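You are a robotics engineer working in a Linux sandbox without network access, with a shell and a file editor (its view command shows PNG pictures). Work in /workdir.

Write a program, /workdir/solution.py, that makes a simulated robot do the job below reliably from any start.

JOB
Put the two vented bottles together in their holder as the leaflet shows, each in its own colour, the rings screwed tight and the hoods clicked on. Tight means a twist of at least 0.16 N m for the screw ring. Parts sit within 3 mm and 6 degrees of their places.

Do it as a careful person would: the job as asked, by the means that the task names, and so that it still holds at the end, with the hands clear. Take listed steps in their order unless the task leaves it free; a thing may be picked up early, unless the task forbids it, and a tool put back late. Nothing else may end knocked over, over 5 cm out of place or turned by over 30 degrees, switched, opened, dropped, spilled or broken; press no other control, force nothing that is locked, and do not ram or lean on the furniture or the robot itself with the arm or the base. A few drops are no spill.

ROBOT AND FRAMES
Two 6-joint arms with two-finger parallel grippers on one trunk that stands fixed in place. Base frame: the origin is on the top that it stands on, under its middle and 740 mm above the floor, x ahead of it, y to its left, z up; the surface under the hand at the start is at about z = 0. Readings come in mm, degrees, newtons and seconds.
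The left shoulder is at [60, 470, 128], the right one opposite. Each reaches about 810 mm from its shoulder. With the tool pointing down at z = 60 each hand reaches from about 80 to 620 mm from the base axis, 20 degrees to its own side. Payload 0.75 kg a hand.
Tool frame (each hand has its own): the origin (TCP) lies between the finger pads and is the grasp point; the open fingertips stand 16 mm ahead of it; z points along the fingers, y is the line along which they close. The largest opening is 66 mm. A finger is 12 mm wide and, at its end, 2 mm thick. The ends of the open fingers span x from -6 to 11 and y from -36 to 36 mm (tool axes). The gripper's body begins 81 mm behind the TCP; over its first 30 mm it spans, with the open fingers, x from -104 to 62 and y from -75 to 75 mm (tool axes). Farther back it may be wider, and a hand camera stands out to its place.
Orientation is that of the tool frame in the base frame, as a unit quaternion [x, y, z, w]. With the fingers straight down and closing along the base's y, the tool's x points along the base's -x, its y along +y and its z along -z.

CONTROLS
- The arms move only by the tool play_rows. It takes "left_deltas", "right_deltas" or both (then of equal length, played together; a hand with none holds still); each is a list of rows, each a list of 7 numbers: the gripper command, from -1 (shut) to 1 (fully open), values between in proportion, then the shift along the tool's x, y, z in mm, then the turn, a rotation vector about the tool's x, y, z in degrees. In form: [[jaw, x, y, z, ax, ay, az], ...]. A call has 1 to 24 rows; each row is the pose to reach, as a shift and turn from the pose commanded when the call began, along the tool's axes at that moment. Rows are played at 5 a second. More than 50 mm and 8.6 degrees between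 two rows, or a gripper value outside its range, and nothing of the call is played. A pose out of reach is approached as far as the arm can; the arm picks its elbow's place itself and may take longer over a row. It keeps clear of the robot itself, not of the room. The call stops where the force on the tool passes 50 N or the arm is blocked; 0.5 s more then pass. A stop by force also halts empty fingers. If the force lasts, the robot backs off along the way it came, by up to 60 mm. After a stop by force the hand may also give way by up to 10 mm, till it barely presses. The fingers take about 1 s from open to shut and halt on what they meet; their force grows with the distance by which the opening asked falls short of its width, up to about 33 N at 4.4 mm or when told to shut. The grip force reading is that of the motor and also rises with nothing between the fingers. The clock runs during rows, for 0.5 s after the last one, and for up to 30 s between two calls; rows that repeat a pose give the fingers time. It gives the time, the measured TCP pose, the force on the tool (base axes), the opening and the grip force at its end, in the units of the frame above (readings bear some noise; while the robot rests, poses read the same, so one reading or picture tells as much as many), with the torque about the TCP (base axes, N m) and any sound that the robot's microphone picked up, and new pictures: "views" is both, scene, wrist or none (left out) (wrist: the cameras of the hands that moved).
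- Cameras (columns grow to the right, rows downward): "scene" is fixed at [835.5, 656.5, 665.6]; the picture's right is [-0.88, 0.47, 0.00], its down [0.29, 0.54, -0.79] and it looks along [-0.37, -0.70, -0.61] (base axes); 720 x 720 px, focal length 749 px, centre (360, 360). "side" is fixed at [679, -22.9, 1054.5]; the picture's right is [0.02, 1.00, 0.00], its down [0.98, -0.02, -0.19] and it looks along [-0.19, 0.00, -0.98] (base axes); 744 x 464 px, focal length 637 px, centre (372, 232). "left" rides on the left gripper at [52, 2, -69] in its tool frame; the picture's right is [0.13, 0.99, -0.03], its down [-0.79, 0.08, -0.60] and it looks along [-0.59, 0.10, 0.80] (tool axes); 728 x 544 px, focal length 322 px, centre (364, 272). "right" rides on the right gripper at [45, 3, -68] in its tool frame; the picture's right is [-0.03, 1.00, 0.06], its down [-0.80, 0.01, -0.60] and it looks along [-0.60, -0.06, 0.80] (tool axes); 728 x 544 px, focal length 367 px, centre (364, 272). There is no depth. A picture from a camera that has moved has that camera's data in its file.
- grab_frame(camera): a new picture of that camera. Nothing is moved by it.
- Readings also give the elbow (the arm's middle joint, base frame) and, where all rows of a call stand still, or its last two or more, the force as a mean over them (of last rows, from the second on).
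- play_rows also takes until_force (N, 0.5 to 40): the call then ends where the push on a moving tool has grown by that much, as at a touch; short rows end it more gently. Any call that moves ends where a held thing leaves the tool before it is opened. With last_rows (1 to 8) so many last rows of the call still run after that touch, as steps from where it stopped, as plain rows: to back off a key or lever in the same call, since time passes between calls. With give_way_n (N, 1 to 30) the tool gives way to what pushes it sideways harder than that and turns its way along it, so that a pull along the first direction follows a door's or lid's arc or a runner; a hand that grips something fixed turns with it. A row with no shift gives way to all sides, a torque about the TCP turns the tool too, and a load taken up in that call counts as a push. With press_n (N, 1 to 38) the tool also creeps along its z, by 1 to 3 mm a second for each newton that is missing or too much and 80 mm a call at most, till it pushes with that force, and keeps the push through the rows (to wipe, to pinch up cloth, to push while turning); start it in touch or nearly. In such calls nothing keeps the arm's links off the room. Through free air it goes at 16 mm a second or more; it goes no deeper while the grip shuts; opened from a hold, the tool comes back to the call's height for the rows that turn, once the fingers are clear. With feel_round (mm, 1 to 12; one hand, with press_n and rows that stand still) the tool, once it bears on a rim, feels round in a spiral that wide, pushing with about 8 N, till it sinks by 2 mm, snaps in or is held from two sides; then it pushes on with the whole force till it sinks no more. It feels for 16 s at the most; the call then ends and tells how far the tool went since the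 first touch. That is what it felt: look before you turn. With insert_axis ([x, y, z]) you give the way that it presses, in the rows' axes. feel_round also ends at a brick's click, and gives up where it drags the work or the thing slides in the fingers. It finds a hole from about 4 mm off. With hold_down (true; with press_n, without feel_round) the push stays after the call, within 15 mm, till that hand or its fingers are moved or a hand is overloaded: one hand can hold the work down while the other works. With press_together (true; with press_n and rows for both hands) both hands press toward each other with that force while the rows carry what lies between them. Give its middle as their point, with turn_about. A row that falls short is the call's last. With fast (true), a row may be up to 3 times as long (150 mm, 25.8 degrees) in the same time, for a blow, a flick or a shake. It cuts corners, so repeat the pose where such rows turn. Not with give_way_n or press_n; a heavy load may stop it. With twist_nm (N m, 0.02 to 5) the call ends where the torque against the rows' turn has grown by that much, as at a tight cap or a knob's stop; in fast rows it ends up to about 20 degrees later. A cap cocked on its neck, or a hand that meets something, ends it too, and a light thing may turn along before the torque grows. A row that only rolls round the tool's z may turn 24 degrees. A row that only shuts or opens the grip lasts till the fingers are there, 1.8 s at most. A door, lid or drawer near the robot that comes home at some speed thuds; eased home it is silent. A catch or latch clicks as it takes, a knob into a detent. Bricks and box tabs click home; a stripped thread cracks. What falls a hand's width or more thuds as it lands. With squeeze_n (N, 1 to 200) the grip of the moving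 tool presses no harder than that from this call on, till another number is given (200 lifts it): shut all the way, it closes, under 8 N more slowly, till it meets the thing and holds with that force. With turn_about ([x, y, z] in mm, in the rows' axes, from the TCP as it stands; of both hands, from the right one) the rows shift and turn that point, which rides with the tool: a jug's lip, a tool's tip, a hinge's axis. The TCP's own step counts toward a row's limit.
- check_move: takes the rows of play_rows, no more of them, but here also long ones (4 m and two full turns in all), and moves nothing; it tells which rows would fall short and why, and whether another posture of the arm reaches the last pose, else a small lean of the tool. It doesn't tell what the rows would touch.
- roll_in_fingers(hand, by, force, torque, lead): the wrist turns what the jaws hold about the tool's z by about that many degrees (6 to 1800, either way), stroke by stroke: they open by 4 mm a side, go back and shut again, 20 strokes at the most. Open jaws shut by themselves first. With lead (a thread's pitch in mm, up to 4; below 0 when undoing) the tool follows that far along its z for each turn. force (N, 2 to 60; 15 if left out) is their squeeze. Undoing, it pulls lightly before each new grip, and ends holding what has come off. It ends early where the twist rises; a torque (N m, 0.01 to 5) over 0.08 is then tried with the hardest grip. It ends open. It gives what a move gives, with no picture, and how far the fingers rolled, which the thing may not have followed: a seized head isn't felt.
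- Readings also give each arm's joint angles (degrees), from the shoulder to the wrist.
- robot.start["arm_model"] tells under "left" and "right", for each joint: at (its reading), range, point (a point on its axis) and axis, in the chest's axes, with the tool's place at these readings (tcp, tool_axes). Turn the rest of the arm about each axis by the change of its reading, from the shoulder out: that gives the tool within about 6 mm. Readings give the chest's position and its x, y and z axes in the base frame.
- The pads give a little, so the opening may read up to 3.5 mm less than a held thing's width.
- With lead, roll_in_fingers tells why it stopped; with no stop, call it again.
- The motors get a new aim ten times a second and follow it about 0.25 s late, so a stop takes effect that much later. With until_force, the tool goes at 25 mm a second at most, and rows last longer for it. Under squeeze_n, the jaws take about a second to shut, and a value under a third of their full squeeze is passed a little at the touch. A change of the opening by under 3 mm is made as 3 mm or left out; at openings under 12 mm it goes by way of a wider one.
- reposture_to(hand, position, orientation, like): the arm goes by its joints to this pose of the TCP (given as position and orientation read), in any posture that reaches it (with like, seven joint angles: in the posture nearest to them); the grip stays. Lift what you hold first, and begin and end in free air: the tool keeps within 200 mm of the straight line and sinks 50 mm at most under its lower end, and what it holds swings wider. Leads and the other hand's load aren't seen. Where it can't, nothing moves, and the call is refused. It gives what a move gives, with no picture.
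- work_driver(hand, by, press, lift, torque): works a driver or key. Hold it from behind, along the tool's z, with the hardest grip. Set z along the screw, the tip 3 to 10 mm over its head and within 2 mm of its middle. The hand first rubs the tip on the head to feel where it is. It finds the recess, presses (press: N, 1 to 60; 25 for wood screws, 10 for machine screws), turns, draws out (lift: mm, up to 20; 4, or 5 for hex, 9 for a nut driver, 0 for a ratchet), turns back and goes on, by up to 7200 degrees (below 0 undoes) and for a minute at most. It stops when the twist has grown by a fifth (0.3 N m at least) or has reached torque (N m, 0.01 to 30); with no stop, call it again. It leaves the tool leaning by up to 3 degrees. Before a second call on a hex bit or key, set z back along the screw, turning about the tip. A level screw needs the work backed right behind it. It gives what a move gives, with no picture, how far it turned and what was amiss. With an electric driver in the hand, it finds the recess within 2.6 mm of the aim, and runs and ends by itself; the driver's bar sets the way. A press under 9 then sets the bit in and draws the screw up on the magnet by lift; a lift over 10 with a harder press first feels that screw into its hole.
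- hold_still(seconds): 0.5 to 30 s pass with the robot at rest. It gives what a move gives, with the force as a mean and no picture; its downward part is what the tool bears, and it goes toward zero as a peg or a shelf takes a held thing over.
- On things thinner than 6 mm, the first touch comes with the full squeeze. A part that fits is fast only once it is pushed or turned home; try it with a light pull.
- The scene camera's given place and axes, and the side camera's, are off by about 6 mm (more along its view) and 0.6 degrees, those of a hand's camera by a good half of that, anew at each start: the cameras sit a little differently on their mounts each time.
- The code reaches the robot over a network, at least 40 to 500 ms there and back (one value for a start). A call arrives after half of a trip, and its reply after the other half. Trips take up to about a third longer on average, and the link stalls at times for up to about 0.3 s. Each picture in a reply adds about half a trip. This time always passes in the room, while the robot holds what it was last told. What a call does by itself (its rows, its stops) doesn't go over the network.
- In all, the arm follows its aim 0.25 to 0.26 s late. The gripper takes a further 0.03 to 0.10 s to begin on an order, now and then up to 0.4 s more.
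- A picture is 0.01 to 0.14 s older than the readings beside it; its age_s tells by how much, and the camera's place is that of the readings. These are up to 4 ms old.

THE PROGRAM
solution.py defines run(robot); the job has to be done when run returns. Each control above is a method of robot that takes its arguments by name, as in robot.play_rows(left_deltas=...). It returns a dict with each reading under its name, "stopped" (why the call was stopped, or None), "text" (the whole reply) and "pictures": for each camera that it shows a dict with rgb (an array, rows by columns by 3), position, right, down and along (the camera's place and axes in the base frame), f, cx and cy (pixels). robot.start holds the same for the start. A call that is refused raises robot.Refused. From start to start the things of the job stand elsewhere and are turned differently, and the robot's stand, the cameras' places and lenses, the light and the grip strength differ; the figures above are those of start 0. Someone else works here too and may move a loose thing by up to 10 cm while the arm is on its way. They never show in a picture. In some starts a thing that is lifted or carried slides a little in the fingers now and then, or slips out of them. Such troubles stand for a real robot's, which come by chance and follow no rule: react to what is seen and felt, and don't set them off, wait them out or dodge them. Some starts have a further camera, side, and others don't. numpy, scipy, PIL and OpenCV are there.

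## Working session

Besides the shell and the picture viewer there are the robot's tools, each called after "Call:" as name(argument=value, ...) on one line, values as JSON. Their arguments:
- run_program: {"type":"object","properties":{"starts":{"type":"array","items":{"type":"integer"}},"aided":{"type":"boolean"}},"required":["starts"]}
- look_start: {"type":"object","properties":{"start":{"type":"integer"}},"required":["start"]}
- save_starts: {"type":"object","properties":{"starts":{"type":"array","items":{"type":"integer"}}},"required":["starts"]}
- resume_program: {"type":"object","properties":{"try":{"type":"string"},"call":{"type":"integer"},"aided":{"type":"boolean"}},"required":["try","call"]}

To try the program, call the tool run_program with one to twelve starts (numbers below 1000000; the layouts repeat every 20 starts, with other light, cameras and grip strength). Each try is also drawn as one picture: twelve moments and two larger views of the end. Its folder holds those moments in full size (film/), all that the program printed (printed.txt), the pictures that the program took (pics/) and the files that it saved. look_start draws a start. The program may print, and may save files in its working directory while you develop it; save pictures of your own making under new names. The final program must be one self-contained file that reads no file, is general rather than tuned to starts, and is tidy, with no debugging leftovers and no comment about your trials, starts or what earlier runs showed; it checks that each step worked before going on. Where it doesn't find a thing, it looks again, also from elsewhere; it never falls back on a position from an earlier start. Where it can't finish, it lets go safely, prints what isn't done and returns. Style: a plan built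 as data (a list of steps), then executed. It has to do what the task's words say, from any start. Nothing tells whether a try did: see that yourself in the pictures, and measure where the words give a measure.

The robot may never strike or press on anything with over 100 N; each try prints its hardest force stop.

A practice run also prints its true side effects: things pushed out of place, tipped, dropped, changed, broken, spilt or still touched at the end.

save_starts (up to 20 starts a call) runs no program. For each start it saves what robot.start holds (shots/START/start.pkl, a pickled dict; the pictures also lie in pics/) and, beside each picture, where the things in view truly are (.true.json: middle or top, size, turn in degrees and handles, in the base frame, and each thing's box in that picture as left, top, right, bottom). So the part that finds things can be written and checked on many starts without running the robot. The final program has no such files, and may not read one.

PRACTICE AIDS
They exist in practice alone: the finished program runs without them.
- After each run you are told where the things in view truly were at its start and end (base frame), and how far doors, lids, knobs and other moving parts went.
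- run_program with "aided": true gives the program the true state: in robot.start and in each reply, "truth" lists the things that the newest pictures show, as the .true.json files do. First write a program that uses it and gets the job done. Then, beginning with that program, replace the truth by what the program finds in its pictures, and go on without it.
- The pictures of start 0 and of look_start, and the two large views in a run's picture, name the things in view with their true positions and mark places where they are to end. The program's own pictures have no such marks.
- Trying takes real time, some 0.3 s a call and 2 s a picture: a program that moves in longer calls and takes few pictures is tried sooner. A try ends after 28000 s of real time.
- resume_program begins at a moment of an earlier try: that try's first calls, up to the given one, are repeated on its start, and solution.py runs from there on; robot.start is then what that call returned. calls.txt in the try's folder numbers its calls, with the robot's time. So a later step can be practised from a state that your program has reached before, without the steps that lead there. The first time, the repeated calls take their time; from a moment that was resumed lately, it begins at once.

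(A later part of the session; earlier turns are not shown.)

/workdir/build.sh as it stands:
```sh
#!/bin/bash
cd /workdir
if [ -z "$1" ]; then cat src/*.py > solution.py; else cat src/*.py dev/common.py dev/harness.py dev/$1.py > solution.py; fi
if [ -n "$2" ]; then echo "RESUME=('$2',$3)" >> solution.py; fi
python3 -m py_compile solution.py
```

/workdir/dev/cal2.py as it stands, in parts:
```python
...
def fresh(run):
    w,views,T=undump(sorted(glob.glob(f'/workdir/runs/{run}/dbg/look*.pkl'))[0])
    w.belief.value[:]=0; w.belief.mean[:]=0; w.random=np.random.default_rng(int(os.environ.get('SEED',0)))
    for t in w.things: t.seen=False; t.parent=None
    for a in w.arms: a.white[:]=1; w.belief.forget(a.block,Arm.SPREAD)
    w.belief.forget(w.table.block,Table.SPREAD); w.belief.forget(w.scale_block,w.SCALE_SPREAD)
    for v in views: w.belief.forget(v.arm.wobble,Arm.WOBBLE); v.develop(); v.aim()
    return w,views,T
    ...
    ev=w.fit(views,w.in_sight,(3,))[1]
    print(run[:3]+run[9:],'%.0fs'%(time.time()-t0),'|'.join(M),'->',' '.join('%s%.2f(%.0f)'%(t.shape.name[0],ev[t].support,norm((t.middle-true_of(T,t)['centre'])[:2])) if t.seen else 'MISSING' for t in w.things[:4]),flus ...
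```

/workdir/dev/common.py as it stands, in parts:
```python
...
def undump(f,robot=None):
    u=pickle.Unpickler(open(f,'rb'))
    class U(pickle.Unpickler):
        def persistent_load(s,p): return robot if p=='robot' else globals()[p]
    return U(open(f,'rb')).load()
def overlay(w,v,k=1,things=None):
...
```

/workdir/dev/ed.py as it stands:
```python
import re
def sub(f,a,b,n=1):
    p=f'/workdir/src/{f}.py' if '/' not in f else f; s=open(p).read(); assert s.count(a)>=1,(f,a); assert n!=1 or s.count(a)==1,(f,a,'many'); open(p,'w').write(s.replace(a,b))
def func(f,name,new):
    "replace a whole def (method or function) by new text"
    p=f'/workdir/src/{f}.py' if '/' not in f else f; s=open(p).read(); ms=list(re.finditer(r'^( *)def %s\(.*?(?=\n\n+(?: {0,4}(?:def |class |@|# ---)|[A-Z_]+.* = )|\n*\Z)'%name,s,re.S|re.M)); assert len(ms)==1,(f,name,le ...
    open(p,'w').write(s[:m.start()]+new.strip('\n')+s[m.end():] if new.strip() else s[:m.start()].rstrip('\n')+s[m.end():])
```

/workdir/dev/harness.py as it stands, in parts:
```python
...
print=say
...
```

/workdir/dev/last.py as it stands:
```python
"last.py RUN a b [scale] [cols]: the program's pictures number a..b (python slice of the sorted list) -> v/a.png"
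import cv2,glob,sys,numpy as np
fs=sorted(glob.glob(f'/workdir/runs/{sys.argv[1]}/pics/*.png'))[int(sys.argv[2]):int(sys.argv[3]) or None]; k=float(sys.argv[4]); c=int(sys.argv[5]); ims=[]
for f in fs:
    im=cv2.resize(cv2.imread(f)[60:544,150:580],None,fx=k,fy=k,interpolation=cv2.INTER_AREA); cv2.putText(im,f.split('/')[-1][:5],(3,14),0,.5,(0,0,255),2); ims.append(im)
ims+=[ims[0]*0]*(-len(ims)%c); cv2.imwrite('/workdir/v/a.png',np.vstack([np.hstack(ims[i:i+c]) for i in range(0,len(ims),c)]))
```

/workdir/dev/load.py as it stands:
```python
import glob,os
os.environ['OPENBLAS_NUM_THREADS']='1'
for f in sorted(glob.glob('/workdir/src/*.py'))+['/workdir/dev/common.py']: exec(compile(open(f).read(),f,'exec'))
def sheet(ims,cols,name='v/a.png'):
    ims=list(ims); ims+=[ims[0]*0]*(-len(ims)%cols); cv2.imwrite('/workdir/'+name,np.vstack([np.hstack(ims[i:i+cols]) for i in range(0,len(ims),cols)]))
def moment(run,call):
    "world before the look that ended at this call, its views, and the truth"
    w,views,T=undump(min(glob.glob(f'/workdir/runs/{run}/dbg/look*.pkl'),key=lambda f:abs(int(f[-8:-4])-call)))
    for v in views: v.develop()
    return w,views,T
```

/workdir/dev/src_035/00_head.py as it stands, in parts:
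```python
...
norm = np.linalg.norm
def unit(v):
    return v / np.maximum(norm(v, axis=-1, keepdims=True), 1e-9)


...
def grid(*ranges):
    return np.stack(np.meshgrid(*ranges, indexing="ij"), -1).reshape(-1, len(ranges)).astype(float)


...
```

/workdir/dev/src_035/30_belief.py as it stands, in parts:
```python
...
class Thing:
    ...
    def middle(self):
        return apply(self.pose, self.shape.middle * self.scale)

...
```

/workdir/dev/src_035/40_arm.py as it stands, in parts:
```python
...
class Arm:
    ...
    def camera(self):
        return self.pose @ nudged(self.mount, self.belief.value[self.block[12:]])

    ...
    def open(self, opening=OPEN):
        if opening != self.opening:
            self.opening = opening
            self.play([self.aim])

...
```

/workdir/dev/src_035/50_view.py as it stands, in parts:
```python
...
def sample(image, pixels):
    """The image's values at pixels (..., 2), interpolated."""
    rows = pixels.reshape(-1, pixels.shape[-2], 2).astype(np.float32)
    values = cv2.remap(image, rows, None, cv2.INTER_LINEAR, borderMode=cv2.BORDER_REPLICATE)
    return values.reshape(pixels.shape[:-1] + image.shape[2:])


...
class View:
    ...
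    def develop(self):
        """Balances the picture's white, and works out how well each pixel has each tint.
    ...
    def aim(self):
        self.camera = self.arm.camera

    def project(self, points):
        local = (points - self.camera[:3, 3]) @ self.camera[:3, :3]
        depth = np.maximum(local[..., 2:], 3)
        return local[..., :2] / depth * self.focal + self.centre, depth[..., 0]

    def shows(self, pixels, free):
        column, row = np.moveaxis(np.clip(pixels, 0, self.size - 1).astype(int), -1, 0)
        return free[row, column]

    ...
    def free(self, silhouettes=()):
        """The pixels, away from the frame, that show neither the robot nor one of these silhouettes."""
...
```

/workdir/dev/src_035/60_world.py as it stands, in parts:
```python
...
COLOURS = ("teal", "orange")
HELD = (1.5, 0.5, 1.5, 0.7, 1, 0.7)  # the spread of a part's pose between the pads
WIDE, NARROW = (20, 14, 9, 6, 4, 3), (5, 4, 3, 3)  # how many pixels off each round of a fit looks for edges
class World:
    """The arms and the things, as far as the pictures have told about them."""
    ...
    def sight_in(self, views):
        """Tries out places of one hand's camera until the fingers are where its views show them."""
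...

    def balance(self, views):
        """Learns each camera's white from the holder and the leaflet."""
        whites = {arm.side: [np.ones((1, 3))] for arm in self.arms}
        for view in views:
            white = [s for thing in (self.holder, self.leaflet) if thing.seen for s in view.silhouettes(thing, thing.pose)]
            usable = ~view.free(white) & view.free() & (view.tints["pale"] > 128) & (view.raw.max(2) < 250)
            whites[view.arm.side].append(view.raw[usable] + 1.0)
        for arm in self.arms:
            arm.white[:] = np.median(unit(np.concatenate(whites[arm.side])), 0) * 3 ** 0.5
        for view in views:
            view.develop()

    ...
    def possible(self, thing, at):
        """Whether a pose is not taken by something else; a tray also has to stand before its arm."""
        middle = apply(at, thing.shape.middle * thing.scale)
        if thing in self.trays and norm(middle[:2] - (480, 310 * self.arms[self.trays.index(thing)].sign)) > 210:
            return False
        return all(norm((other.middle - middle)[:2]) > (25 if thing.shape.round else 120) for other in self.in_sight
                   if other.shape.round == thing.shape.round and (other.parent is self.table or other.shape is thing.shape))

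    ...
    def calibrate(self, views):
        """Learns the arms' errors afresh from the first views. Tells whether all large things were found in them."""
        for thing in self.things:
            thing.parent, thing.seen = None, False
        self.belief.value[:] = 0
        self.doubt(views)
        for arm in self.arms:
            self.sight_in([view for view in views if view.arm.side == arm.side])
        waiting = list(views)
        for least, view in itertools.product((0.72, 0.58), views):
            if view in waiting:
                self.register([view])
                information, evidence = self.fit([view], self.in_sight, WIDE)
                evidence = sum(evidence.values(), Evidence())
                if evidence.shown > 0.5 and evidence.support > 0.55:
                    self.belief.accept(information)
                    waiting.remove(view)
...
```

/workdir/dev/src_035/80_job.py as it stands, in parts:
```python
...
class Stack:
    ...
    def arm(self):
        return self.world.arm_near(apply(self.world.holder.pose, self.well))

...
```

Call:
run_program(starts=[120,121,122,123,124,125,126,127,128,129])

```text
start 120: the program ran to its end; ended at 928 s after 563 calls; force stops 0; side effects: none; picture: runs/035_start120/film.png
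truly, at the start (base frame, mm): twin bottle holder middle [401.0, -3.0, 16.0], turned 92.0 degrees; vented bottle middle [432.0, -402.0, 53.0], turned 85.0 degrees; vent tube middle [399.0, -286.0, 47.0], turned -90.0 degrees; latex teat middle [416.0, -212.0, 24.0], turned -33.0 degrees; vented bottle middle [375.0, 376.0, 53.0], turned -94.0 degrees; vent tube middle [392.0, 269.0, 47.0], turned 108.0 degrees; latex teat middle [369.0, 196.0, 24.0], turned 92.0 degrees; screw ring middle [490.0, -233.0, 14.0], turned -124.0 degrees; bottle hood middle [483.0, -333.0, 24.0], turned 113.0 degrees; screw ring middle [471.0, 233.0, 14.0], turned -98.0 degrees; bottle hood middle [469.0, 374.0, 24.0], turned 67.0 degrees; leaflet middle [185.0, 54.0, 132.0], turned 89.0 degrees; bottle parts tray middle [411.0, 283.0, 24.0], turned 92.0 degrees; bottle parts tray middle [460.0, -300.0, 24.0], turned 95.0 degrees
truly, at the end (base frame, mm): twin bottle holder middle [391.0, 2.0, 16.0], turned 90.0 degrees; vented bottle middle [391.0, -56.0, 58.0], turned -149.0 degrees; vent tube middle [391.0, -56.0, 79.0], turned 20.0 degrees; latex teat middle [391.0, -57.0, 130.0], turned 82.0 degrees; vented bottle middle [391.0, 60.0, 58.0], turned -36.0 degrees; vent tube middle [391.0, 60.0, 79.0], turned -168.0 degrees; latex teat middle [391.0, 60.0, 130.0], turned -167.0 degrees; screw ring middle [391.0, -56.0, 110.0], turned 48.0 degrees; bottle hood middle [391.0, -56.0, 136.0], turned 142.0 degrees; screw ring middle [391.0, 60.0, 110.0], turned 129.0 degrees; bottle hood middle [391.0, 60.0, 136.0], turned 153.0 degrees; bottle parts tray middle [411.0, 283.0, 24.0], turned 92.0 degrees; bottle parts tray middle [460.0, -300.0, 24.0], turned 95.0 degrees; leaflet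 middle [185.0, 54.0, 132.0], turned 89.0 degrees
Both bottles are put together in the holder.

start 121: the program ran to its end; ended at 1030 s after 578 calls; force stops 0; side effects: none; picture: runs/035_start121/film.png
truly, at the start (base frame, mm): twin bottle holder middle [381.0, -38.0, 8.0], turned 97.0 degrees; vented bottle middle [442.0, -393.0, 43.0], turned -134.0 degrees; vent tube middle [459.0, -328.0, 36.0], turned 153.0 degrees; latex teat middle [412.0, -257.0, 15.0], turned -153.0 degrees; vented bottle middle [317.0, 317.0, 43.0], turned -48.0 degrees; vent tube middle [312.0, 249.0, 36.0], turned -132.0 degrees; latex teat middle [323.0, 171.0, 15.0], turned 97.0 degrees; screw ring middle [387.0, 169.0, 6.0], turned -142.0 degrees; bottle hood middle [516.0, -373.0, 15.0], turned 155.0 degrees; screw ring middle [522.0, -269.0, 6.0], turned 117.0 degrees; bottle hood middle [484.0, 293.0, 12.0], turned -17.0 degrees; leaflet middle [164.0, 1.0, 125.0], turned 95.0 degrees; bottle parts tray middle [355.0, 255.0, 16.0], turned 97.0 degrees; bottle parts tray middle [478.0, -331.0, 16.0], turned 103.0 degrees
truly, at the end (base frame, mm): twin bottle holder middle [374.0, -15.0, 8.0], turned 100.0 degrees; vented bottle middle [383.0, -69.0, 47.0], turned 140.0 degrees; vent tube middle [383.0, -69.0, 66.0], turned 100.0 degrees; latex teat middle [383.0, -69.0, 115.0], turned 147.0 degrees; vented bottle middle [364.0, 38.0, 47.0], turned -98.0 degrees; vent tube middle [364.0, 38.0, 66.0], turned 150.0 degrees; latex teat middle [364.0, 38.0, 115.0], turned -14.0 degrees; screw ring middle [383.0, -69.0, 96.0], turned 74.0 degrees; bottle hood middle [383.0, -69.0, 119.0], turned -166.0 degrees; screw ring middle [364.0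, 38.0, 96.0], turned 72.0 degrees; bottle hood middle [364.0, 38.0, 119.0], turned -39.0 degrees; bottle parts tray middle [478.0, -331.0, 16.0], turned 103.0 degrees; bottle parts tray middle [355.0, 254.0, 16.0], turned 97.0 degrees; leaflet middle [164.0, 1.0, 125.0], turned 95.0 degrees
Trouble: the teal hood has moved
Both bottles are put together in the holder.

start 122: the program ran to its end; ended at 1354 s after 716 calls; force stops 0; side effects: none; picture: runs/035_start122/film.png
truly, at the start (base frame, mm): twin bottle holder middle [428.0, -8.0, 6.0], turned 84.0 degrees; vented bottle middle [464.0, 340.0, 41.0], turned -122.0 degrees; vent tube middle [419.0, -291.0, 34.0], turned 93.0 degrees; latex teat middle [409.0, -233.0, 13.0], turned 60.0 degrees; vented bottle middle [372.0, -369.0, 41.0], turned -149.0 degrees; vent tube middle [371.0, 300.0, 5.0], turned 96.0 degrees; latex teat middle [427.0, 199.0, 13.0], turned 84.0 degrees; screw ring middle [493.0, 214.0, 4.0], turned -101.0 degrees; bottle hood middle [454.0, -372.0, 13.0], turned -13.0 degrees; screw ring middle [487.0, -261.0, 4.0], turned 119.0 degrees; bottle hood middle [626.0, 265.0, 9.0], turned -147.0 degrees; leaflet middle [200.0, -31.0, 123.0], turned 94.0 degrees; bottle parts tray middle [477.0, 273.0, 14.0], turned 84.0 degrees; bottle parts tray middle [449.0, -320.0, 14.0], turned 77.0 degrees
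truly, at the end (base frame, mm): twin bottle holder middle [428.0, -8.0, 6.0], turned 84.0 degrees; vented bottle middle [423.0, -62.0, 45.0], turned 37.0 degrees; vent tube middle [422.0, -61.0, 64.0], turned -29.0 degrees; latex teat middle [422.0, -61.0, 113.0], turned -65.0 degrees; vented bottle middle [434.0, 46.0, 45.0], turned -51.0 degrees; vent tube middle [434.0, 47.0, 64.0], turned 128.0 degrees; latex teat middle [434.0, 47.0, 113.0], turned 159.0 degrees; screw ring middle [423.0, -62.0, 93.0], turned 147.0 degrees; bottle hood middle [423.0, -62.0, 117.0], turned -69.0 degrees; screw ring middle [434.0, 46.0, 93.0], turned -115.0 degrees; bottle hood middle [434.0, 46.0, 117.0], turned -168.0 degrees; bottle parts tray middle [449.0, -320.0, 14.0], turned 77.0 degrees; bottle parts tray middle [476.0, 274.0, 14.0], turned 84.0 degrees; leaflet middle [200.0, -31.0, 123.0], turned 94.0 degrees
Trouble: the latex teat has moved
Trouble: the teal hood does not sit in its place
Both bottles are put together in the holder.

start 123: the program ran to its end; ended at 963 s after 629 calls; force stops 0; side effects: none; picture: runs/035_start123/film.png
truly, at the start (base frame, mm): twin bottle holder middle [409.0, -42.0, 14.0], turned 86.0 degrees; vented bottle middle [410.0, 309.0, 49.0], turned 126.0 degrees; vent tube middle [397.0, -361.0, 43.0], turned -53.0 degrees; latex teat middle [398.0, -269.0, 22.0], turned 30.0 degrees; vented bottle middle [418.0, -458.0, 49.0], turned -17.0 degrees; vent tube middle [552.0, 360.0, 17.0], turned -152.0 degrees; latex teat middle [409.0, 159.0, 22.0], turned 93.0 degrees; screw ring middle [469.0, 227.0, 13.0], turned -85.0 degrees; bottle hood middle [490.0, 305.0, 22.0], turned -172.0 degrees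; screw ring middle [479.0, -296.0, 13.0], turned 22.0 degrees; bottle hood middle [483.0, -403.0, 22.0], turned 176.0 degrees; bottle parts tray middle [458.0, -352.0, 22.0], turned 98.0 degrees; leaflet middle [194.0, -55.0, 132.0], turned 90.0 degrees; bottle parts tray middle [456.0, 243.0, 22.0], turned 84.0 degrees
truly, at the end (base frame, mm): twin bottle holder middle [403.0, -38.0, 14.0], turned 87.0 degrees; vented bottle middle [401.0, -93.0, 54.0], turned 175.0 degrees; vent tube middle [400.0, -93.0, 73.0], turned 64.0 degrees; latex teat middle [401.0, -93.0, 121.0], turned -144.0 degrees; vented bottle middle [406.0, 16.0, 54.0], turned 142.0 degrees; vent tube middle [406.0, 16.0, 73.0], turned -167.0 degrees; latex teat middle [406.0, 15.0, 121.0], turned -144.0 degrees; screw ring middle [401.0, -93.0, 102.0], turned 112.0 degrees; bottle hood middle [401.0, -93.0, 126.0], turned 110.0 degrees; screw ring middle [406.0, 16.0, 102.0], turned -121.0 degrees; bottle hood middle [406.0, 16.0, 126.0], turned -170.0 degrees; bottle parts tray middle [458.0, -352.0, 22.0], turned 98.0 degrees; bottle parts tray middle [455.0, 242.0, 22.0], turned 84.0 degrees; leaflet middle [194.0, -55.0, 132.0], turned 90.0 degrees
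Both bottles are put together in the holder.

start 124: the program ran to its end; ended at 957 s after 603 calls; force stops 0; side effects: none; picture: runs/035_start124/film.png
truly, at the start (base frame, mm): twin bottle holder middle [429.0, 20.0, 13.0], turned 95.0 degrees; vented bottle middle [470.0, -333.0, 51.0], turned 129.0 degrees; vent tube middle [466.0, -246.0, 44.0], turned 21.0 degrees; latex teat middle [470.0, -190.0, 21.0], turned -118.0 degrees; vented bottle middle [387.0, 383.0, 51.0], turned -52.0 degrees; vent tube middle [396.0, 321.0, 44.0], turned 34.0 degrees; latex teat middle [399.0, 249.0, 21.0], turned -8.0 degrees; screw ring middle [567.0, -208.0, 11.0], turned 88.0 degrees; bottle hood middle [474.0, 380.0, 21.0], turned 131.0 degrees; screw ring middle [479.0, 258.0, 11.0], turned -152.0 degrees; bottle hood middle [572.0, -305.0, 21.0], turned -101.0 degrees; leaflet middle [209.0, 47.0, 129.0], turned 101.0 degrees; bottle parts tray middle [434.0, 313.0, 22.0], turned 97.0 degrees; teal mailer left inner wall middle [417.0, -532.0, -147.0], turned to -0.0 degrees (shut 90.0, open 0.0)
truly, at the end (base frame, mm): twin bottle holder middle [402.0, 3.0, 13.0], turned 95.0 degrees; vented bottle middle [408.0, -56.0, 57.0], turned 69.0 degrees; vent tube middle [407.0, -56.0, 77.0], turned -21.0 degrees; latex teat middle [407.0, -56.0, 130.0], turned -162.0 degrees; vented bottle middle [397.0, 62.0, 57.0], turned -113.0 degrees; vent tube middle [396.0, 62.0, 77.0], turned -63.0 degrees; latex teat middle [396.0, 62.0, 130.0], turned -102.0 degrees; screw ring middle [408.0, -56.0, 109.0], turned -76.0 degrees; bottle hood middle [408.0, -56.0, 135.0], turned 135.0 degrees; screw ring middle [397.0, 62.0, 109.0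], turned 61.0 degrees; bottle hood middle [397.0, 62.0, 135.0], turned -87.0 degrees; bottle parts tray middle [434.0, 313.0, 22.0], turned 97.0 degrees; bottle parts tray middle [523.0, -268.0, 22.0], turned 87.0 degrees; leaflet middle [209.0, 47.0, 129.0], turned 101.0 degrees
truly, parts that move: teal mailer left inner wall turns from 90 (shut) to 0 (open) degrees: -0 at the start, -0 to -0 on the way, -0 at the end
Both bottles are put together in the holder.

start 125: the program ran to its end; ended at 1151 s after 651 calls; force stops 0; side effects: none; picture: runs/035_start125/film.png
truly, at the start (base frame, mm): twin bottle holder middle [530.0, -80.0, 13.0], turned -108.0 degrees; vented bottle middle [433.0, -452.0, 49.0], turned -117.0 degrees; vent tube middle [453.0, -375.0, 43.0], turned -16.0 degrees; latex teat middle [468.0, -276.0, 21.0], turned -21.0 degrees; vented bottle middle [514.0, 326.0, 49.0], turned 118.0 degrees; vent tube middle [435.0, 251.0, 15.0], turned -121.0 degrees; latex teat middle [477.0, 168.0, 21.0], turned 87.0 degrees; screw ring middle [558.0, 213.0, 12.0], turned -29.0 degrees; bottle hood middle [578.0, 279.0, 21.0], turned 109.0 degrees; screw ring middle [547.0, -308.0, 12.0], turned -91.0 degrees; bottle hood middle [535.0, -422.0, 21.0], turned 109.0 degrees
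truly, at the end (base frame, mm): twin bottle holder middle [525.0, -81.0, 13.0], turned -107.0 degrees; vented bottle middle [510.0, -134.0, 54.0], turned 112.0 degrees; vent tube middle [510.0, -134.0, 73.0], turned -117.0 degrees; latex teat middle [510.0, -134.0, 123.0], turned -127.0 degrees; vented bottle middle [542.0, -27.0, 54.0], turned -41.0 degrees; vent tube middle [542.0, -27.0, 73.0], turned -153.0 degrees; latex teat middle [542.0, -27.0, 123.0], turned -27.0 degrees; screw ring middle [510.0, -134.0, 103.0], turned 13.0 degrees; bottle hood middle [510.0, -134.0, 128.0], turned 111.0 degrees; screw ring middle [542.0, -27.0, 103.0], turned 90.0 degrees; bottle hood middle [542.0, -27.0, 128.0], turned 113.0 degrees; bottle parts tray middle [504.0, -361.0, 21.0], turned 85.0 degrees; bottle parts tray middle [524.0, 247.0, 21.0], turned 87.0 degrees; leaflet middle [264.0, -14.0, 131.0], turned 92.0 degrees
Both bottles are put together in the holder.

start 126: the program ran to its end; ended at 1045 s after 601 calls; force stops 0; side effects: none; picture: runs/035_start126/film.png
truly, at the start (base frame, mm): twin bottle holder middle [413.0, -51.0, 7.0], turned 86.0 degrees; vented bottle middle [411.0, -459.0, 43.0], turned -133.0 degrees; vent tube middle [403.0, -347.0, 36.0], turned -168.0 degrees; latex teat middle [388.0, -284.0, 15.0], turned 96.0 degrees; vented bottle middle [394.0, 272.0, 43.0], turned 24.0 degrees; vent tube middle [554.0, 252.0, 10.0], turned 35.0 degrees; latex teat middle [403.0, 153.0, 15.0], turned 86.0 degrees; screw ring middle [460.0, 179.0, 5.0], turned 12.0 degrees; bottle hood middle [483.0, 295.0, 15.0], turned -168.0 degrees; screw ring middle [464.0, -296.0, 5.0], turned -57.0 degrees; bottle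 hood middle [509.0, -388.0, 15.0], turned 68.0 degrees; leaflet middle [182.0, -92.0, 124.0], turned 81.0 degrees; bottle parts tray middle [451.0, 232.0, 15.0], turned 86.0 degrees; bottle parts tray middle [441.0, -361.0, 15.0], turned 96.0 degrees
truly, at the end (base frame, mm): twin bottle holder middle [407.0, -48.0, 7.0], turned 88.0 degrees; vented bottle middle [404.0, -105.0, 48.0], turned -137.0 degrees; vent tube middle [404.0, -104.0, 67.0], turned 156.0 degrees; latex teat middle [405.0, -104.0, 117.0], turned 71.0 degrees; vented bottle middle [409.0, 8.0, 48.0], turned -58.0 degrees; vent tube middle [409.0, 8.0, 67.0], turned -98.0 degrees; latex teat middle [409.0, 7.0, 117.0], turned -43.0 degrees; screw ring middle [404.0, -105.0, 97.0], turned -107.0 degrees; bottle hood middle [404.0, -105.0, 122.0], turned 178.0 degrees; screw ring middle [409.0, 8.0, 97.0], turned 154.0 degrees; bottle hood middle [409.0, 8.0, 122.0], turned 166.0 degrees; bottle parts tray middle [441.0, -361.0, 15.0], turned 96.0 degrees; bottle parts tray middle [451.0, 232.0, 15.0], turned 86.0 degrees; leaflet middle [182.0, -92.0, 124.0], turned 81.0 degrees
Trouble: the teal ring has moved
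Both bottles are put together in the holder.

start 127: the program ran to its end; ended at 1007 s after 287 calls; force stops 0; side effects: none; picture: runs/035_start127/film.png
truly, at the start (base frame, mm): twin bottle holder middle [405.0, -65.0, 11.0], turned 92.0 degrees; vented bottle middle [384.0, -455.0, 46.0], turned 161.0 degrees; vent tube middle [430.0, -355.0, 40.0], turned -129.0 degrees; latex teat middle [408.0, -279.0, 18.0], turned 113.0 degrees; vented bottle middle [369.0, 313.0, 46.0], turned -130.0 degrees; vent tube middle [276.0, 308.0, 30.0], turned 147.0 degrees; latex teat middle [374.0, 138.0, 18.0], turned 92.0 degrees; screw ring middle [446.0, 161.0, 9.0], turned -169.0 degrees; bottle hood middle [442.0, 264.0, 18.0], turned 38.0 degrees; screw ring middle [482.0, -318.0, 9.0], turned 101.0 degrees; bottle hood middle [478.0, -445.0, 18.0], turned -124.0 degrees; leaflet middle [184.0, -120.0, 128.0], turned 90.0 degrees; bottle parts tray middle [414.0, 221.0, 19.0], turned 92.0 degrees; bottle parts tray middle [455.0, -376.0, 19.0], turned 85.0 degrees
truly, at the end (base frame, mm): twin bottle holder middle [405.0, -65.0, 11.0], turned 92.0 degrees; vented bottle middle [384.0, -455.0, 46.0], turned 161.0 degrees; vent tube middle [430.0, -355.0, 40.0], turned -129.0 degrees; latex teat middle [408.0, -279.0, 18.0], turned 113.0 degrees; vented bottle middle [369.0, 313.0, 46.0], turned -130.0 degrees; vent tube middle [276.0, 308.0, 30.0], turned 147.0 degrees; latex teat middle [374.0, 138.0, 18.0], turned 92.0 degrees; screw ring middle [446.0, 161.0, 9.0], turned -169.0 degrees; bottle hood middle [442.0, 264.0, 18.0], turned 38.0 degrees; screw ring middle [482.0, -318.0, 9.0], turned 101.0 degrees; bottle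 hood middle [478.0, -445.0, 18.0], turned -124.0 degrees; bottle parts tray middle [455.0, -376.0, 19.0], turned 85.0 degrees; bottle parts tray middle [414.0, 221.0, 19.0], turned 92.0 degrees; leaflet middle [184.0, -120.0, 128.0], turned 90.0 degrees
Trouble: the tray is not to be found
Trouble: the tray is not to be found
Not done: find the parts and read the leaflet; bring the holder within reach; fit the right bottle; fit the left bottle; fit the right vent; fit the left vent; fit the right teat; fit the left teat; fit the right ring; screw the right ring tight; fit the left ring; screw the left ring tight; fit the right hood; click the right hood on; fit the left hood; click the left hood on; slide the holder back; check the bottles with the hands clear

start 128: the program ran to its end; ended at 910 s after 598 calls; force stops 0; side effects: none; picture: runs/035_start128/film.png
truly, at the start (base frame, mm): twin bottle holder middle [414.0, -69.0, 9.0], turned 85.0 degrees; vented bottle middle [488.0, 313.0, 44.0], turned -27.0 degrees; vent tube middle [387.0, -346.0, 38.0], turned -93.0 degrees; latex teat middle [376.0, -273.0, 17.0], turned 85.0 degrees; vented bottle middle [364.0, -413.0, 44.0], turned -108.0 degrees; vent tube middle [439.0, 270.0, 10.0], turned -18.0 degrees; latex teat middle [443.0, 192.0, 17.0], turned -156.0 degrees; screw ring middle [523.0, 198.0, 8.0], turned -165.0 degrees; bottle hood middle [580.0, 288.0, 17.0], turned -41.0 degrees; screw ring middle [458.0, -335.0, 8.0], turned 135.0 degrees; bottle hood middle [438.0, -404.0, 17.0], turned -167.0 degrees; leaflet middle [193.0, -27.0, 127.0], turned 84.0 degrees; bottle parts tray middle [499.0, 230.0, 17.0], turned 75.0 degrees; bottle parts tray middle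 [410.0, -355.0, 17.0], turned 85.0 degrees
truly, at the end (base frame, mm): twin bottle holder middle [409.0, -65.0, 9.0], turned 86.0 degrees; vented bottle middle [405.0, -120.0, 48.0], turned -75.0 degrees; vent tube middle [406.0, -119.0, 67.0], turned -98.0 degrees; latex teat middle [406.0, -119.0, 115.0], turned 65.0 degrees; vented bottle middle [413.0, -11.0, 48.0], turned 175.0 degrees; vent tube middle [414.0, -11.0, 67.0], turned -74.0 degrees; latex teat middle [414.0, -11.0, 115.0], turned 128.0 degrees; screw ring middle [405.0, -120.0, 96.0], turned 5.0 degrees; bottle hood middle [405.0, -120.0, 120.0], turned -68.0 degrees; screw ring middle [413.0, -11.0, 96.0], turned -3.0 degrees; bottle hood middle [413.0, -11.0, 120.0], turned -1.0 degrees; bottle parts tray middle [410.0, -355.0, 17.0], turned 85.0 degrees; bottle parts tray middle [501.0, 232.0, 17.0], turned 75.0 degrees; leaflet middle [193.0, -27.0, 127.0], turned 84.0 degrees
Both bottles are put together in the holder.

start 129: the program ran to its end; ended at 990 s after 638 calls; force stops 0; side effects: none; picture: runs/035_start129/film.png
truly, at the start (base frame, mm): twin bottle holder middle [477.0, -16.0, 11.0], turned 96.0 degrees; vented bottle middle [470.0, 369.0, 49.0], turned 100.0 degrees; vent tube middle [509.0, -308.0, 42.0], turned -165.0 degrees; latex teat middle [539.0, -199.0, 19.0], turned -172.0 degrees; vented bottle middle [516.0, -371.0, 49.0], turned 127.0 degrees; vent tube middle [397.0, 243.0, 42.0], turned -125.0 degrees; latex teat middle [443.0, 195.0, 19.0], turned 72.0 degrees; screw ring middle [483.0, 252.0, 10.0], turned 98.0 degrees; bottle hood middle [625.0, -355.0, 19.0], turned 141.0 degrees; screw ring middle [613.0, -227.0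, 10.0], turned -26.0 degrees; bottle hood middle [598.0, 376.0, 15.0], turned 142.0 degrees; leaflet middle [252.0, -62.0, 128.0], turned 96.0 degrees; bottle parts tray middle [466.0, 270.0, 20.0], turned 108.0 degrees
truly, at the end (base frame, mm): twin bottle holder middle [469.0, -10.0, 11.0], turned 98.0 degrees; vented bottle middle [476.0, -68.0, 54.0], turned -77.0 degrees; vent tube middle [475.0, -68.0, 75.0], turned 151.0 degrees; latex teat middle [476.0, -69.0, 127.0], turned 156.0 degrees; vented bottle middle [461.0, 49.0, 54.0], turned 52.0 degrees; vent tube middle [461.0, 49.0, 75.0], turned 147.0 degrees; latex teat middle [461.0, 49.0, 127.0], turned -79.0 degrees; screw ring middle [476.0, -68.0, 106.0], turned -172.0 degrees; bottle hood middle [476.0, -68.0, 132.0], turned 175.0 degrees; screw ring middle [461.0, 49.0, 106.0], turned -140.0 degrees; bottle hood middle [461.0, 49.0, 132.0], turned 110.0 degrees; bottle parts tray middle [463.0, 277.0, 20.0], turned 107.0 degrees; bottle parts tray middle [573.0, -291.0, 20.0], turned 95.0 degrees; leaflet middle [252.0, -62.0, 128.0], turned 96.0 degrees
Trouble: the holder has moved
Both bottles are put together in the holder.
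```

```bash
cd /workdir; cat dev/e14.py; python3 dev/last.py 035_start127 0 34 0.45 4
```

```text
def experiment(robot):
    job=Job(robot); world=job.world; views=[]
    for arm in world.arms: arm.jump(lookout(arm,0))
    T=[]
    for arm,index in itertools.product(world.arms,range(len(LOOKOUTS))):
        arm.follow(arm.route(arm.angles,lookout(arm,index))); views.append(View(arm,world.other(arm))); T+=SPY.last
    for v in views: v.rgb=v.tints=v.fringes=None
    dump((world,views,T),'dbg/look0001.pkl')Traceback (most recent call last):
  File "/workdir/dev/last.py", line 6, in <module>
    ims+=[ims[0]*0]*(-len(ims)%c); cv2.imwrite('/workdir/v/a.png',np.vstack([np.hstack(ims[i:i+c]) for i in range(0,len(ims),c)]))
                                                                             ~~~~~~~~~^^^^^^^^^^^^
    return _nx.concatenate(arrs, 1, dtype=dtype, casting=casting)
           ~~~~~~~~~~~~~~~^^^^^^^^^^^^^^^^^^^^^^^^^^^^^^^^^^^^^^^
ValueError: all the input array dimensions except for the concatenation axis must match exactly, but along dimension 0, the array at index 0 has size 218 and the array at index 3 has size 182
```

View /workdir/v/a.png

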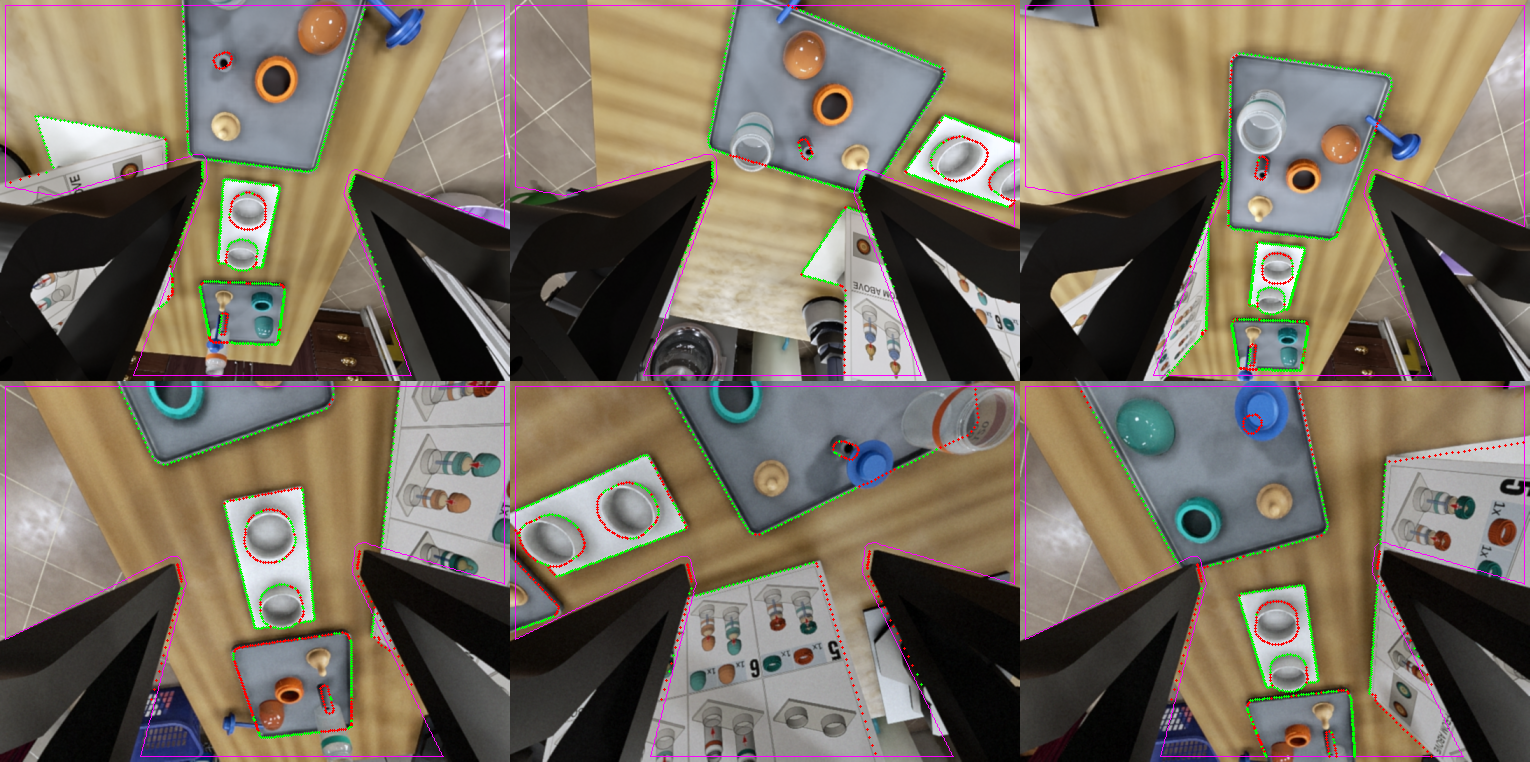

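```bash
cd /workdir && ./build.sh e14
```

```text
(no output)
```

Call:
run_program(starts=[127], aided=true)

```text
start 127: the program ran to its end; ended at 68 s after 34 calls; force stops 0; side effects: none; picture: runs/036_start127/film.png
truly, at the start (base frame, mm): twin bottle holder middle [405.0, -65.0, 11.0], turned 92.0 degrees; vented bottle middle [384.0, -455.0, 46.0], turned 161.0 degrees; vent tube middle [430.0, -355.0, 40.0], turned -129.0 degrees; latex teat middle [408.0, -279.0, 18.0], turned 113.0 degrees; vented bottle middle [369.0, 313.0, 46.0], turned -130.0 degrees; vent tube middle [276.0, 308.0, 30.0], turned 147.0 degrees; latex teat middle [374.0, 138.0, 18.0], turned 92.0 degrees; screw ring middle [446.0, 161.0, 9.0], turned -169.0 degrees; bottle hood middle [442.0, 264.0, 18.0], turned 38.0 degrees; screw ring middle [482.0, -318.0, 9.0], turned 101.0 degrees; bottle hood middle [478.0, -445.0, 18.0], turned -124.0 degrees; leaflet middle [184.0, -120.0, 128.0], turned 90.0 degrees; bottle parts tray middle [414.0, 221.0, 19.0], turned 92.0 degrees; bottle parts tray middle [455.0, -376.0, 19.0], turned 85.0 degrees
truly, at the end (base frame, mm): twin bottle holder middle [405.0, -65.0, 11.0], turned 92.0 degrees; vented bottle middle [384.0, -455.0, 46.0], turned 161.0 degrees; vent tube middle [430.0, -355.0, 40.0], turned -129.0 degrees; latex teat middle [408.0, -279.0, 18.0], turned 113.0 degrees; vented bottle middle [369.0, 313.0, 46.0], turned -130.0 degrees; vent tube middle [276.0, 308.0, 30.0], turned 147.0 degrees; latex teat middle [374.0, 138.0, 18.0], turned 92.0 degrees; screw ring middle [446.0, 161.0, 9.0], turned -169.0 degrees; bottle hood middle [442.0, 264.0, 18.0], turned 38.0 degrees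; screw ring middle [482.0, -318.0, 9.0], turned 101.0 degrees; bottle hood middle [478.0, -445.0, 18.0], turned -124.0 degrees; bottle parts tray middle [455.0, -376.0, 19.0], turned 85.0 degrees; bottle parts tray middle [414.0, 221.0, 19.0], turned 92.0 degrees; leaflet middle [184.0, -120.0, 128.0], turned 90.0 degrees
```

```bash
cd /workdir/dev && cat > q4.py <<'E'
from cal2 import *
w,views,T=fresh(sys.argv[1]); old=World.trial; M=[]
def trial(s,vs,x,at):
    r=old(s,vs,x,at); p=(vs[0].camera@r[1])[:2,3]
    if r[0]>.3: M.append('%s%.2f(%d,%d)@%s'%(x.shape.name[0],r[0],*p,views.index(vs[0]) if len(vs)==1 else 'all'))
    return r
World.trial=trial; print(w.calibrate(views),[t.seen for t in w.things[:4]],(100*w.left.white).round(),(100*w.right.white).round()); print(*M[:24])
ids=[int(a) for a in sys.argv[2:]]
sheet([overlay(w,views[i],.45) for i in ids]+[cv2.resize(np.dstack([views[i].tints['pale']]*3),None,fx=.45,fy=.45) for i in ids],len(ids))
E
python3 q4.py 036_start127 1 7 9 13
```

```text
False [np.True_, False, np.False_, False] [100.0 100.0 100.0] [100.0 100.0 100.0]
t0.89(429,215)@0 t0.91(428,216)@0 t0.62(429,219)@0 h0.31(402,-85)@0 h0.32(402,-84)@0 h0.47(461,233)@0 h0.30(402,-85)@0 h0.49(462,244)@1 h0.37(463,227)@1 h0.84(387,-72)@2 h0.48(350,177)@2 h0.75(384,-76)@3 h0.33(388,-68)@4 h0.32(388,-68)@4 h0.49(446,257)@4 h0.32(352,181)@5 h0.39(350,251)@5 h0.35(392,-65)@6 h0.35(351,254)@6 h0.31(395,-65)@0 h0.31(395,-65)@0 h0.31(395,-65)@0 h0.58(455,258)@0 h0.49(454,258)@1
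```

View /workdir/v/a.png

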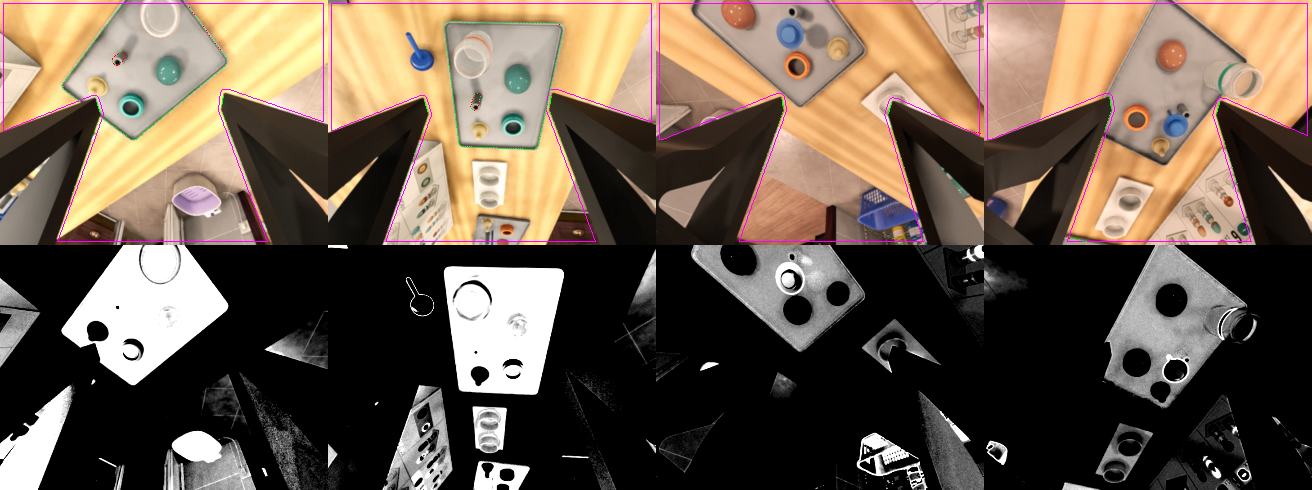

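```bash
cd /workdir/dev; cat > q5.py <<'E'
from load import *
W=lambda c:100*(c[...,0]-c[...,2])/c.max(-1); out=[]
for run in sys.argv[1:]:
    w,views,T=undump(sorted(glob.glob(f'/workdir/runs/{run}/dbg/look*.pkl'))[0]); js=sorted(glob.glob(f'/workdir/runs/{run}/dbg/job*.pkl')); fin=undump(js[-1]).world if js else w
    w.belief.value[:]=0
    for a,b in zip(w.arms,fin.arms):
        pts=grid(np.arange(380,560,6),np.arange(180,420,6)*a.sign,[0]); C=[]
        for v in views:
            if v.arm.side==a.side:
                v.aim(); p,d=v.project(pts); C.append(sample(v.raw,p)[v.shows(p,v.free())]+1.)
        C=np.concatenate(C); C=C[(np.ptp(C,axis=1)<.35*C.max(1))&(C.max(1)>50)&(C.max(1)<250)]
        C=C[np.argsort(W(C))]; out.append((W(b.white),W(np.median(unit(C),0)),W(np.median(unit(C[:len(C)//2]),0)),len(C)))
        if not js: print(run,np.array(out.pop()))
o=np.array(out); print('white',np.percentile(o[:,0],[0,5,50,95,100]),'n',o[:,3].min())
for k in (1,2): print(np.percentile(o[:,k],[0,5,50,95,100]),'diff',np.percentile(o[:,0]-o[:,k],[0,5,50,95,100]))
E
python3 q5.py $(cd ../runs; ls -d 025_* 026_* 031_start9[0-8] 033_* 034_* 036_*)
```

```text
036_start127 [   0.0    9.9    9.2 4338.0]
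036_start127 [   0.0   19.0   18.2 3601.0]
white [-8.6 -3.9  6.8 15.7 21.7] n 2149.0
[-20.2 -15.2  -4.2   9.7  23.0] diff [-26.1   6.1  11.3  15.0  17.6]
[-21.3 -17.3  -5.5   5.3  13.5] diff [ 4.4  7.6 12.6 16.2 19.1]
```

```bash
cd /workdir && python3 - <<'E'
import sys; sys.path.insert(0,'dev')
from ed import *
sub('60_world','''    def balance(self, views):
''','''    def guess_white(self, views):
        """Takes one camera's white to be a little warmer than the coolest greys before its arm, where a tray is."""
        arm, greys = views[0].arm, [np.ones((2, 3))]
        points = grid(np.arange(-100, 80, 6), np.arange(-120, 120, 6), [0]) + BEFORE_ARM * (1, arm.sign, 1)
        for view in views:
            pixels, _ = view.project(points)
            colours = sample(view.raw, pixels)[view.shows(pixels, view.free())]
            top = colours.max(1)
            greys.append(colours[(colours.min(1) > 0.65 * top) & (top > 50) & (top < 250)])
        greys = unit(np.concatenate(greys))
        coolest = greys[np.argsort(greys[:, 0] - greys[:, 2])[:len(greys) // 2]]
        arm.white[:] = np.median(coolest, 0) * (1.06, 1, 0.94) * 3 ** 0.5
        for view in views:
            view.develop()

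    def balance(self, views):
''')
sub('60_world','[np.ones((1, 3))] for arm in self.arms}','[[arm.white]] for arm in self.arms}')
sub('60_world','''            self.sight_in([view for view in views if view.arm.side == arm.side])
''','''            own = [view for view in views if view.arm.side == arm.side]
            self.sight_in(own)
            self.guess_white(own)
''')
sub('60_world','norm(middle[:2] - (480, 310 * self.arms[self.trays.index(thing)].sign)) > 210','norm(middle - BEFORE_ARM * (1, self.arms[self.trays.index(thing)].sign, 1)) > 210')
sub('60_world','''HELD = (1.5,''','''BEFORE_ARM = np.array([480, 310, 0])  # the middle of where the left arm works; the right one mirrors it
HELD = (1.5,''')
E
cd dev; sed -i "s/t.shape.name\[0\],ev\[t\].support/t.shape.name[0],ev[t].support/" cal2.py; python3 q4.py 036_start127 1 7 9 13 | cut -c1-300
L=$(cd ../runs; ls -d 031_* 033_* 034_* 027_*); (echo $L | tr ' ' '\n' | xargs -P2 -n3 python3 cal2.py > /tmp/cal.txt 2>&1 &) ; sleep 520; wc -l /tmp/cal.txt
```

```text
True [np.True_, np.True_, np.True_, True] [109.0 101.0  89.0] [114.0  98.0  87.0]
t0.84(428,217)@0 t0.88(427,218)@0 t0.60(428,222)@0 h0.35(399,-71)@0 h0.35(399,-71)@0 h0.44(222,-9)@1 h0.42(456,253)@1 h0.45(673,174)@1 h0.97(400,-75)@2 t0.79(443,-384)@8 t0.79(443,-383)@8 t0.53(441,-405)@8 l0.79(178,-121)@all l0.75(178,-121)@all l0.50(179,-78)@all l0.75(178,-121)@all
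37 /tmp/cal.txt
```

View /workdir/v/a.png

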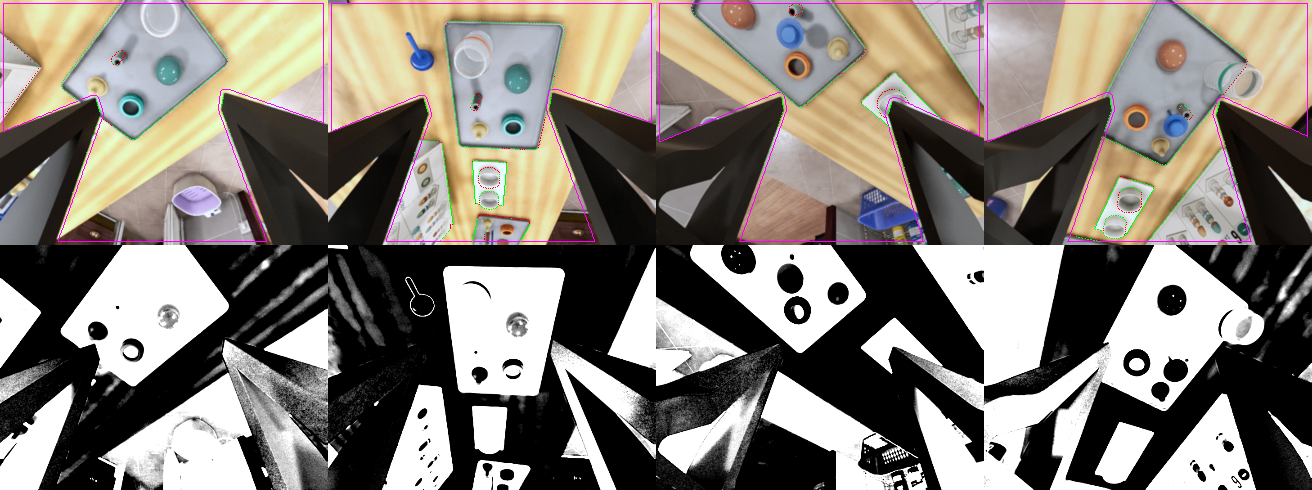

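```bash
cd /workdir; sleep 30; wc -l < /tmp/cal.txt; grep -c "MISSING\|Error" /tmp/cal.txt; grep "FALSE" /tmp/cal.txt | cut -c1-130 | head -6; python3 - <<'E'
import re,numpy as np
a=np.array([[float(x) for m in re.findall(r'[thl](\d\.\d\d)\((\d+)\)',l.split('->')[1]) for x in m] for l in open('/tmp/cal.txt') if 'MISSING' not in l])
print('min support',a[:,::2].min(0),'max err',a[:,1::2].max(0))
E
./build.sh e9
```

```text
38
0
02761 32s h 0.80/0.84/0.11@4|FALSE t 0.58/0.53/0.06@7|h 0.99/0.86/0.32@8 -> t0.70(10) t0.71(13) h0.91(12) l0.60(8)
03192 31s FALSE h 0.57/0.89/0.06@0|h 0.94/1.00/0.33@2 -> t0.71(4) t0.63(1) h0.87(3) l0.84(2)
03193 26s FALSE h 0.65/0.74/0.07@1|h 0.90/1.00/0.19@2 -> t0.82(5) t0.75(4) h0.95(6) l0.87(4)
03194 28s FALSE h 0.57/0.84/0.14@0|h 0.96/1.00/0.35@2 -> t0.73(5) t0.77(8) h0.90(6) l0.82(5)
033105 23s FALSE h 0.60/0.78/0.08@0|FALSE h 0.62/0.84/0.05@1|h 0.98/1.00/0.56@2 -> t0.75(6) t0.85(5) h0.97(5) l0.80(7)
034105 25s FALSE h 0.60/0.78/0.08@0|FALSE h 0.62/0.84/0.06@1|h 0.99/1.00/0.54@2 -> t0.76(6) t0.85(4) h0.97(4) l0.81(6)
min support [0.62 0.62 0.85 0.6 ] max err [10. 13. 12.  9.]
```

Call:
save_starts(starts=[1000,1001,1002,1003,1004,1005,1006,1007,1008,1009,1010,1012,1013,1014,1015,1016,1017,1018,1019,1020])

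```text
shots/1000: start.pkl, pics/000_scene.true.json, pics/000_right.true.json, pics/000_left.true.json, pics/000_side.true.json
shots/1001: start.pkl, pics/000_scene.true.json, pics/000_right.true.json, pics/000_left.true.json, pics/000_side.true.json
shots/1002: start.pkl, pics/000_scene.true.json, pics/000_right.true.json, pics/000_left.true.json, pics/000_side.true.json
shots/1003: start.pkl, pics/000_scene.true.json, pics/000_right.true.json, pics/000_left.true.json, pics/000_side.true.json
shots/1004: start.pkl, pics/000_scene.true.json, pics/000_right.true.json, pics/000_left.true.json, pics/000_side.true.json
shots/1005: start.pkl, pics/000_scene.true.json, pics/000_right.true.json, pics/000_left.true.json, pics/000_side.true.json
shots/1006: start.pkl, pics/000_scene.true.json, pics/000_right.true.json, pics/000_left.true.json, pics/000_side.true.json
shots/1007: start.pkl, pics/000_scene.true.json, pics/000_right.true.json, pics/000_left.true.json, pics/000_side.true.json
shots/1008: start.pkl, pics/000_scene.true.json, pics/000_right.true.json, pics/000_left.true.json, pics/000_side.true.json
shots/1009: start.pkl, pics/000_scene.true.json, pics/000_right.true.json, pics/000_left.true.json, pics/000_side.true.json
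shots/1010: start.pkl, pics/000_scene.true.json, pics/000_right.true.json, pics/000_left.true.json, pics/000_side.true.json
shots/1012: start.pkl, pics/000_scene.true.json, pics/000_right.true.json, pics/000_left.true.json, pics/000_side.true.json
shots/1013: start.pkl, pics/000_scene.true.json, pics/000_right.true.json, pics/000_left.true.json, pics/000_side.true.json
shots/1014: start.pkl, pics/000_scene.true.json, pics/000_right.true.json, pics/000_left.true.json, pics/000_side.true.json
shots/1015: start.pkl, pics/000_scene.true.json, pics/000_right.true.json, pics/000_left.true.json, pics/000_side.true.json
shots/1016: start.pkl, pics/000_scene.true.json, pics/000_right.true.json, pics/000_left.true.json, pics/000_side.true.json
shots/1017: start.pkl, pics/000_scene.true.json, pics/000_right.true.json, pics/000_left.true.json, pics/000_side.true.json
shots/1018: start.pkl, pics/000_scene.true.json, pics/000_right.true.json, pics/000_left.true.json, pics/000_side.true.json
shots/1019: start.pkl, pics/000_scene.true.json, pics/000_right.true.json, pics/000_left.true.json, pics/000_side.true.json
shots/1020: start.pkl, pics/000_scene.true.json, pics/000_right.true.json, pics/000_left.true.json, pics/000_side.true.json
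```

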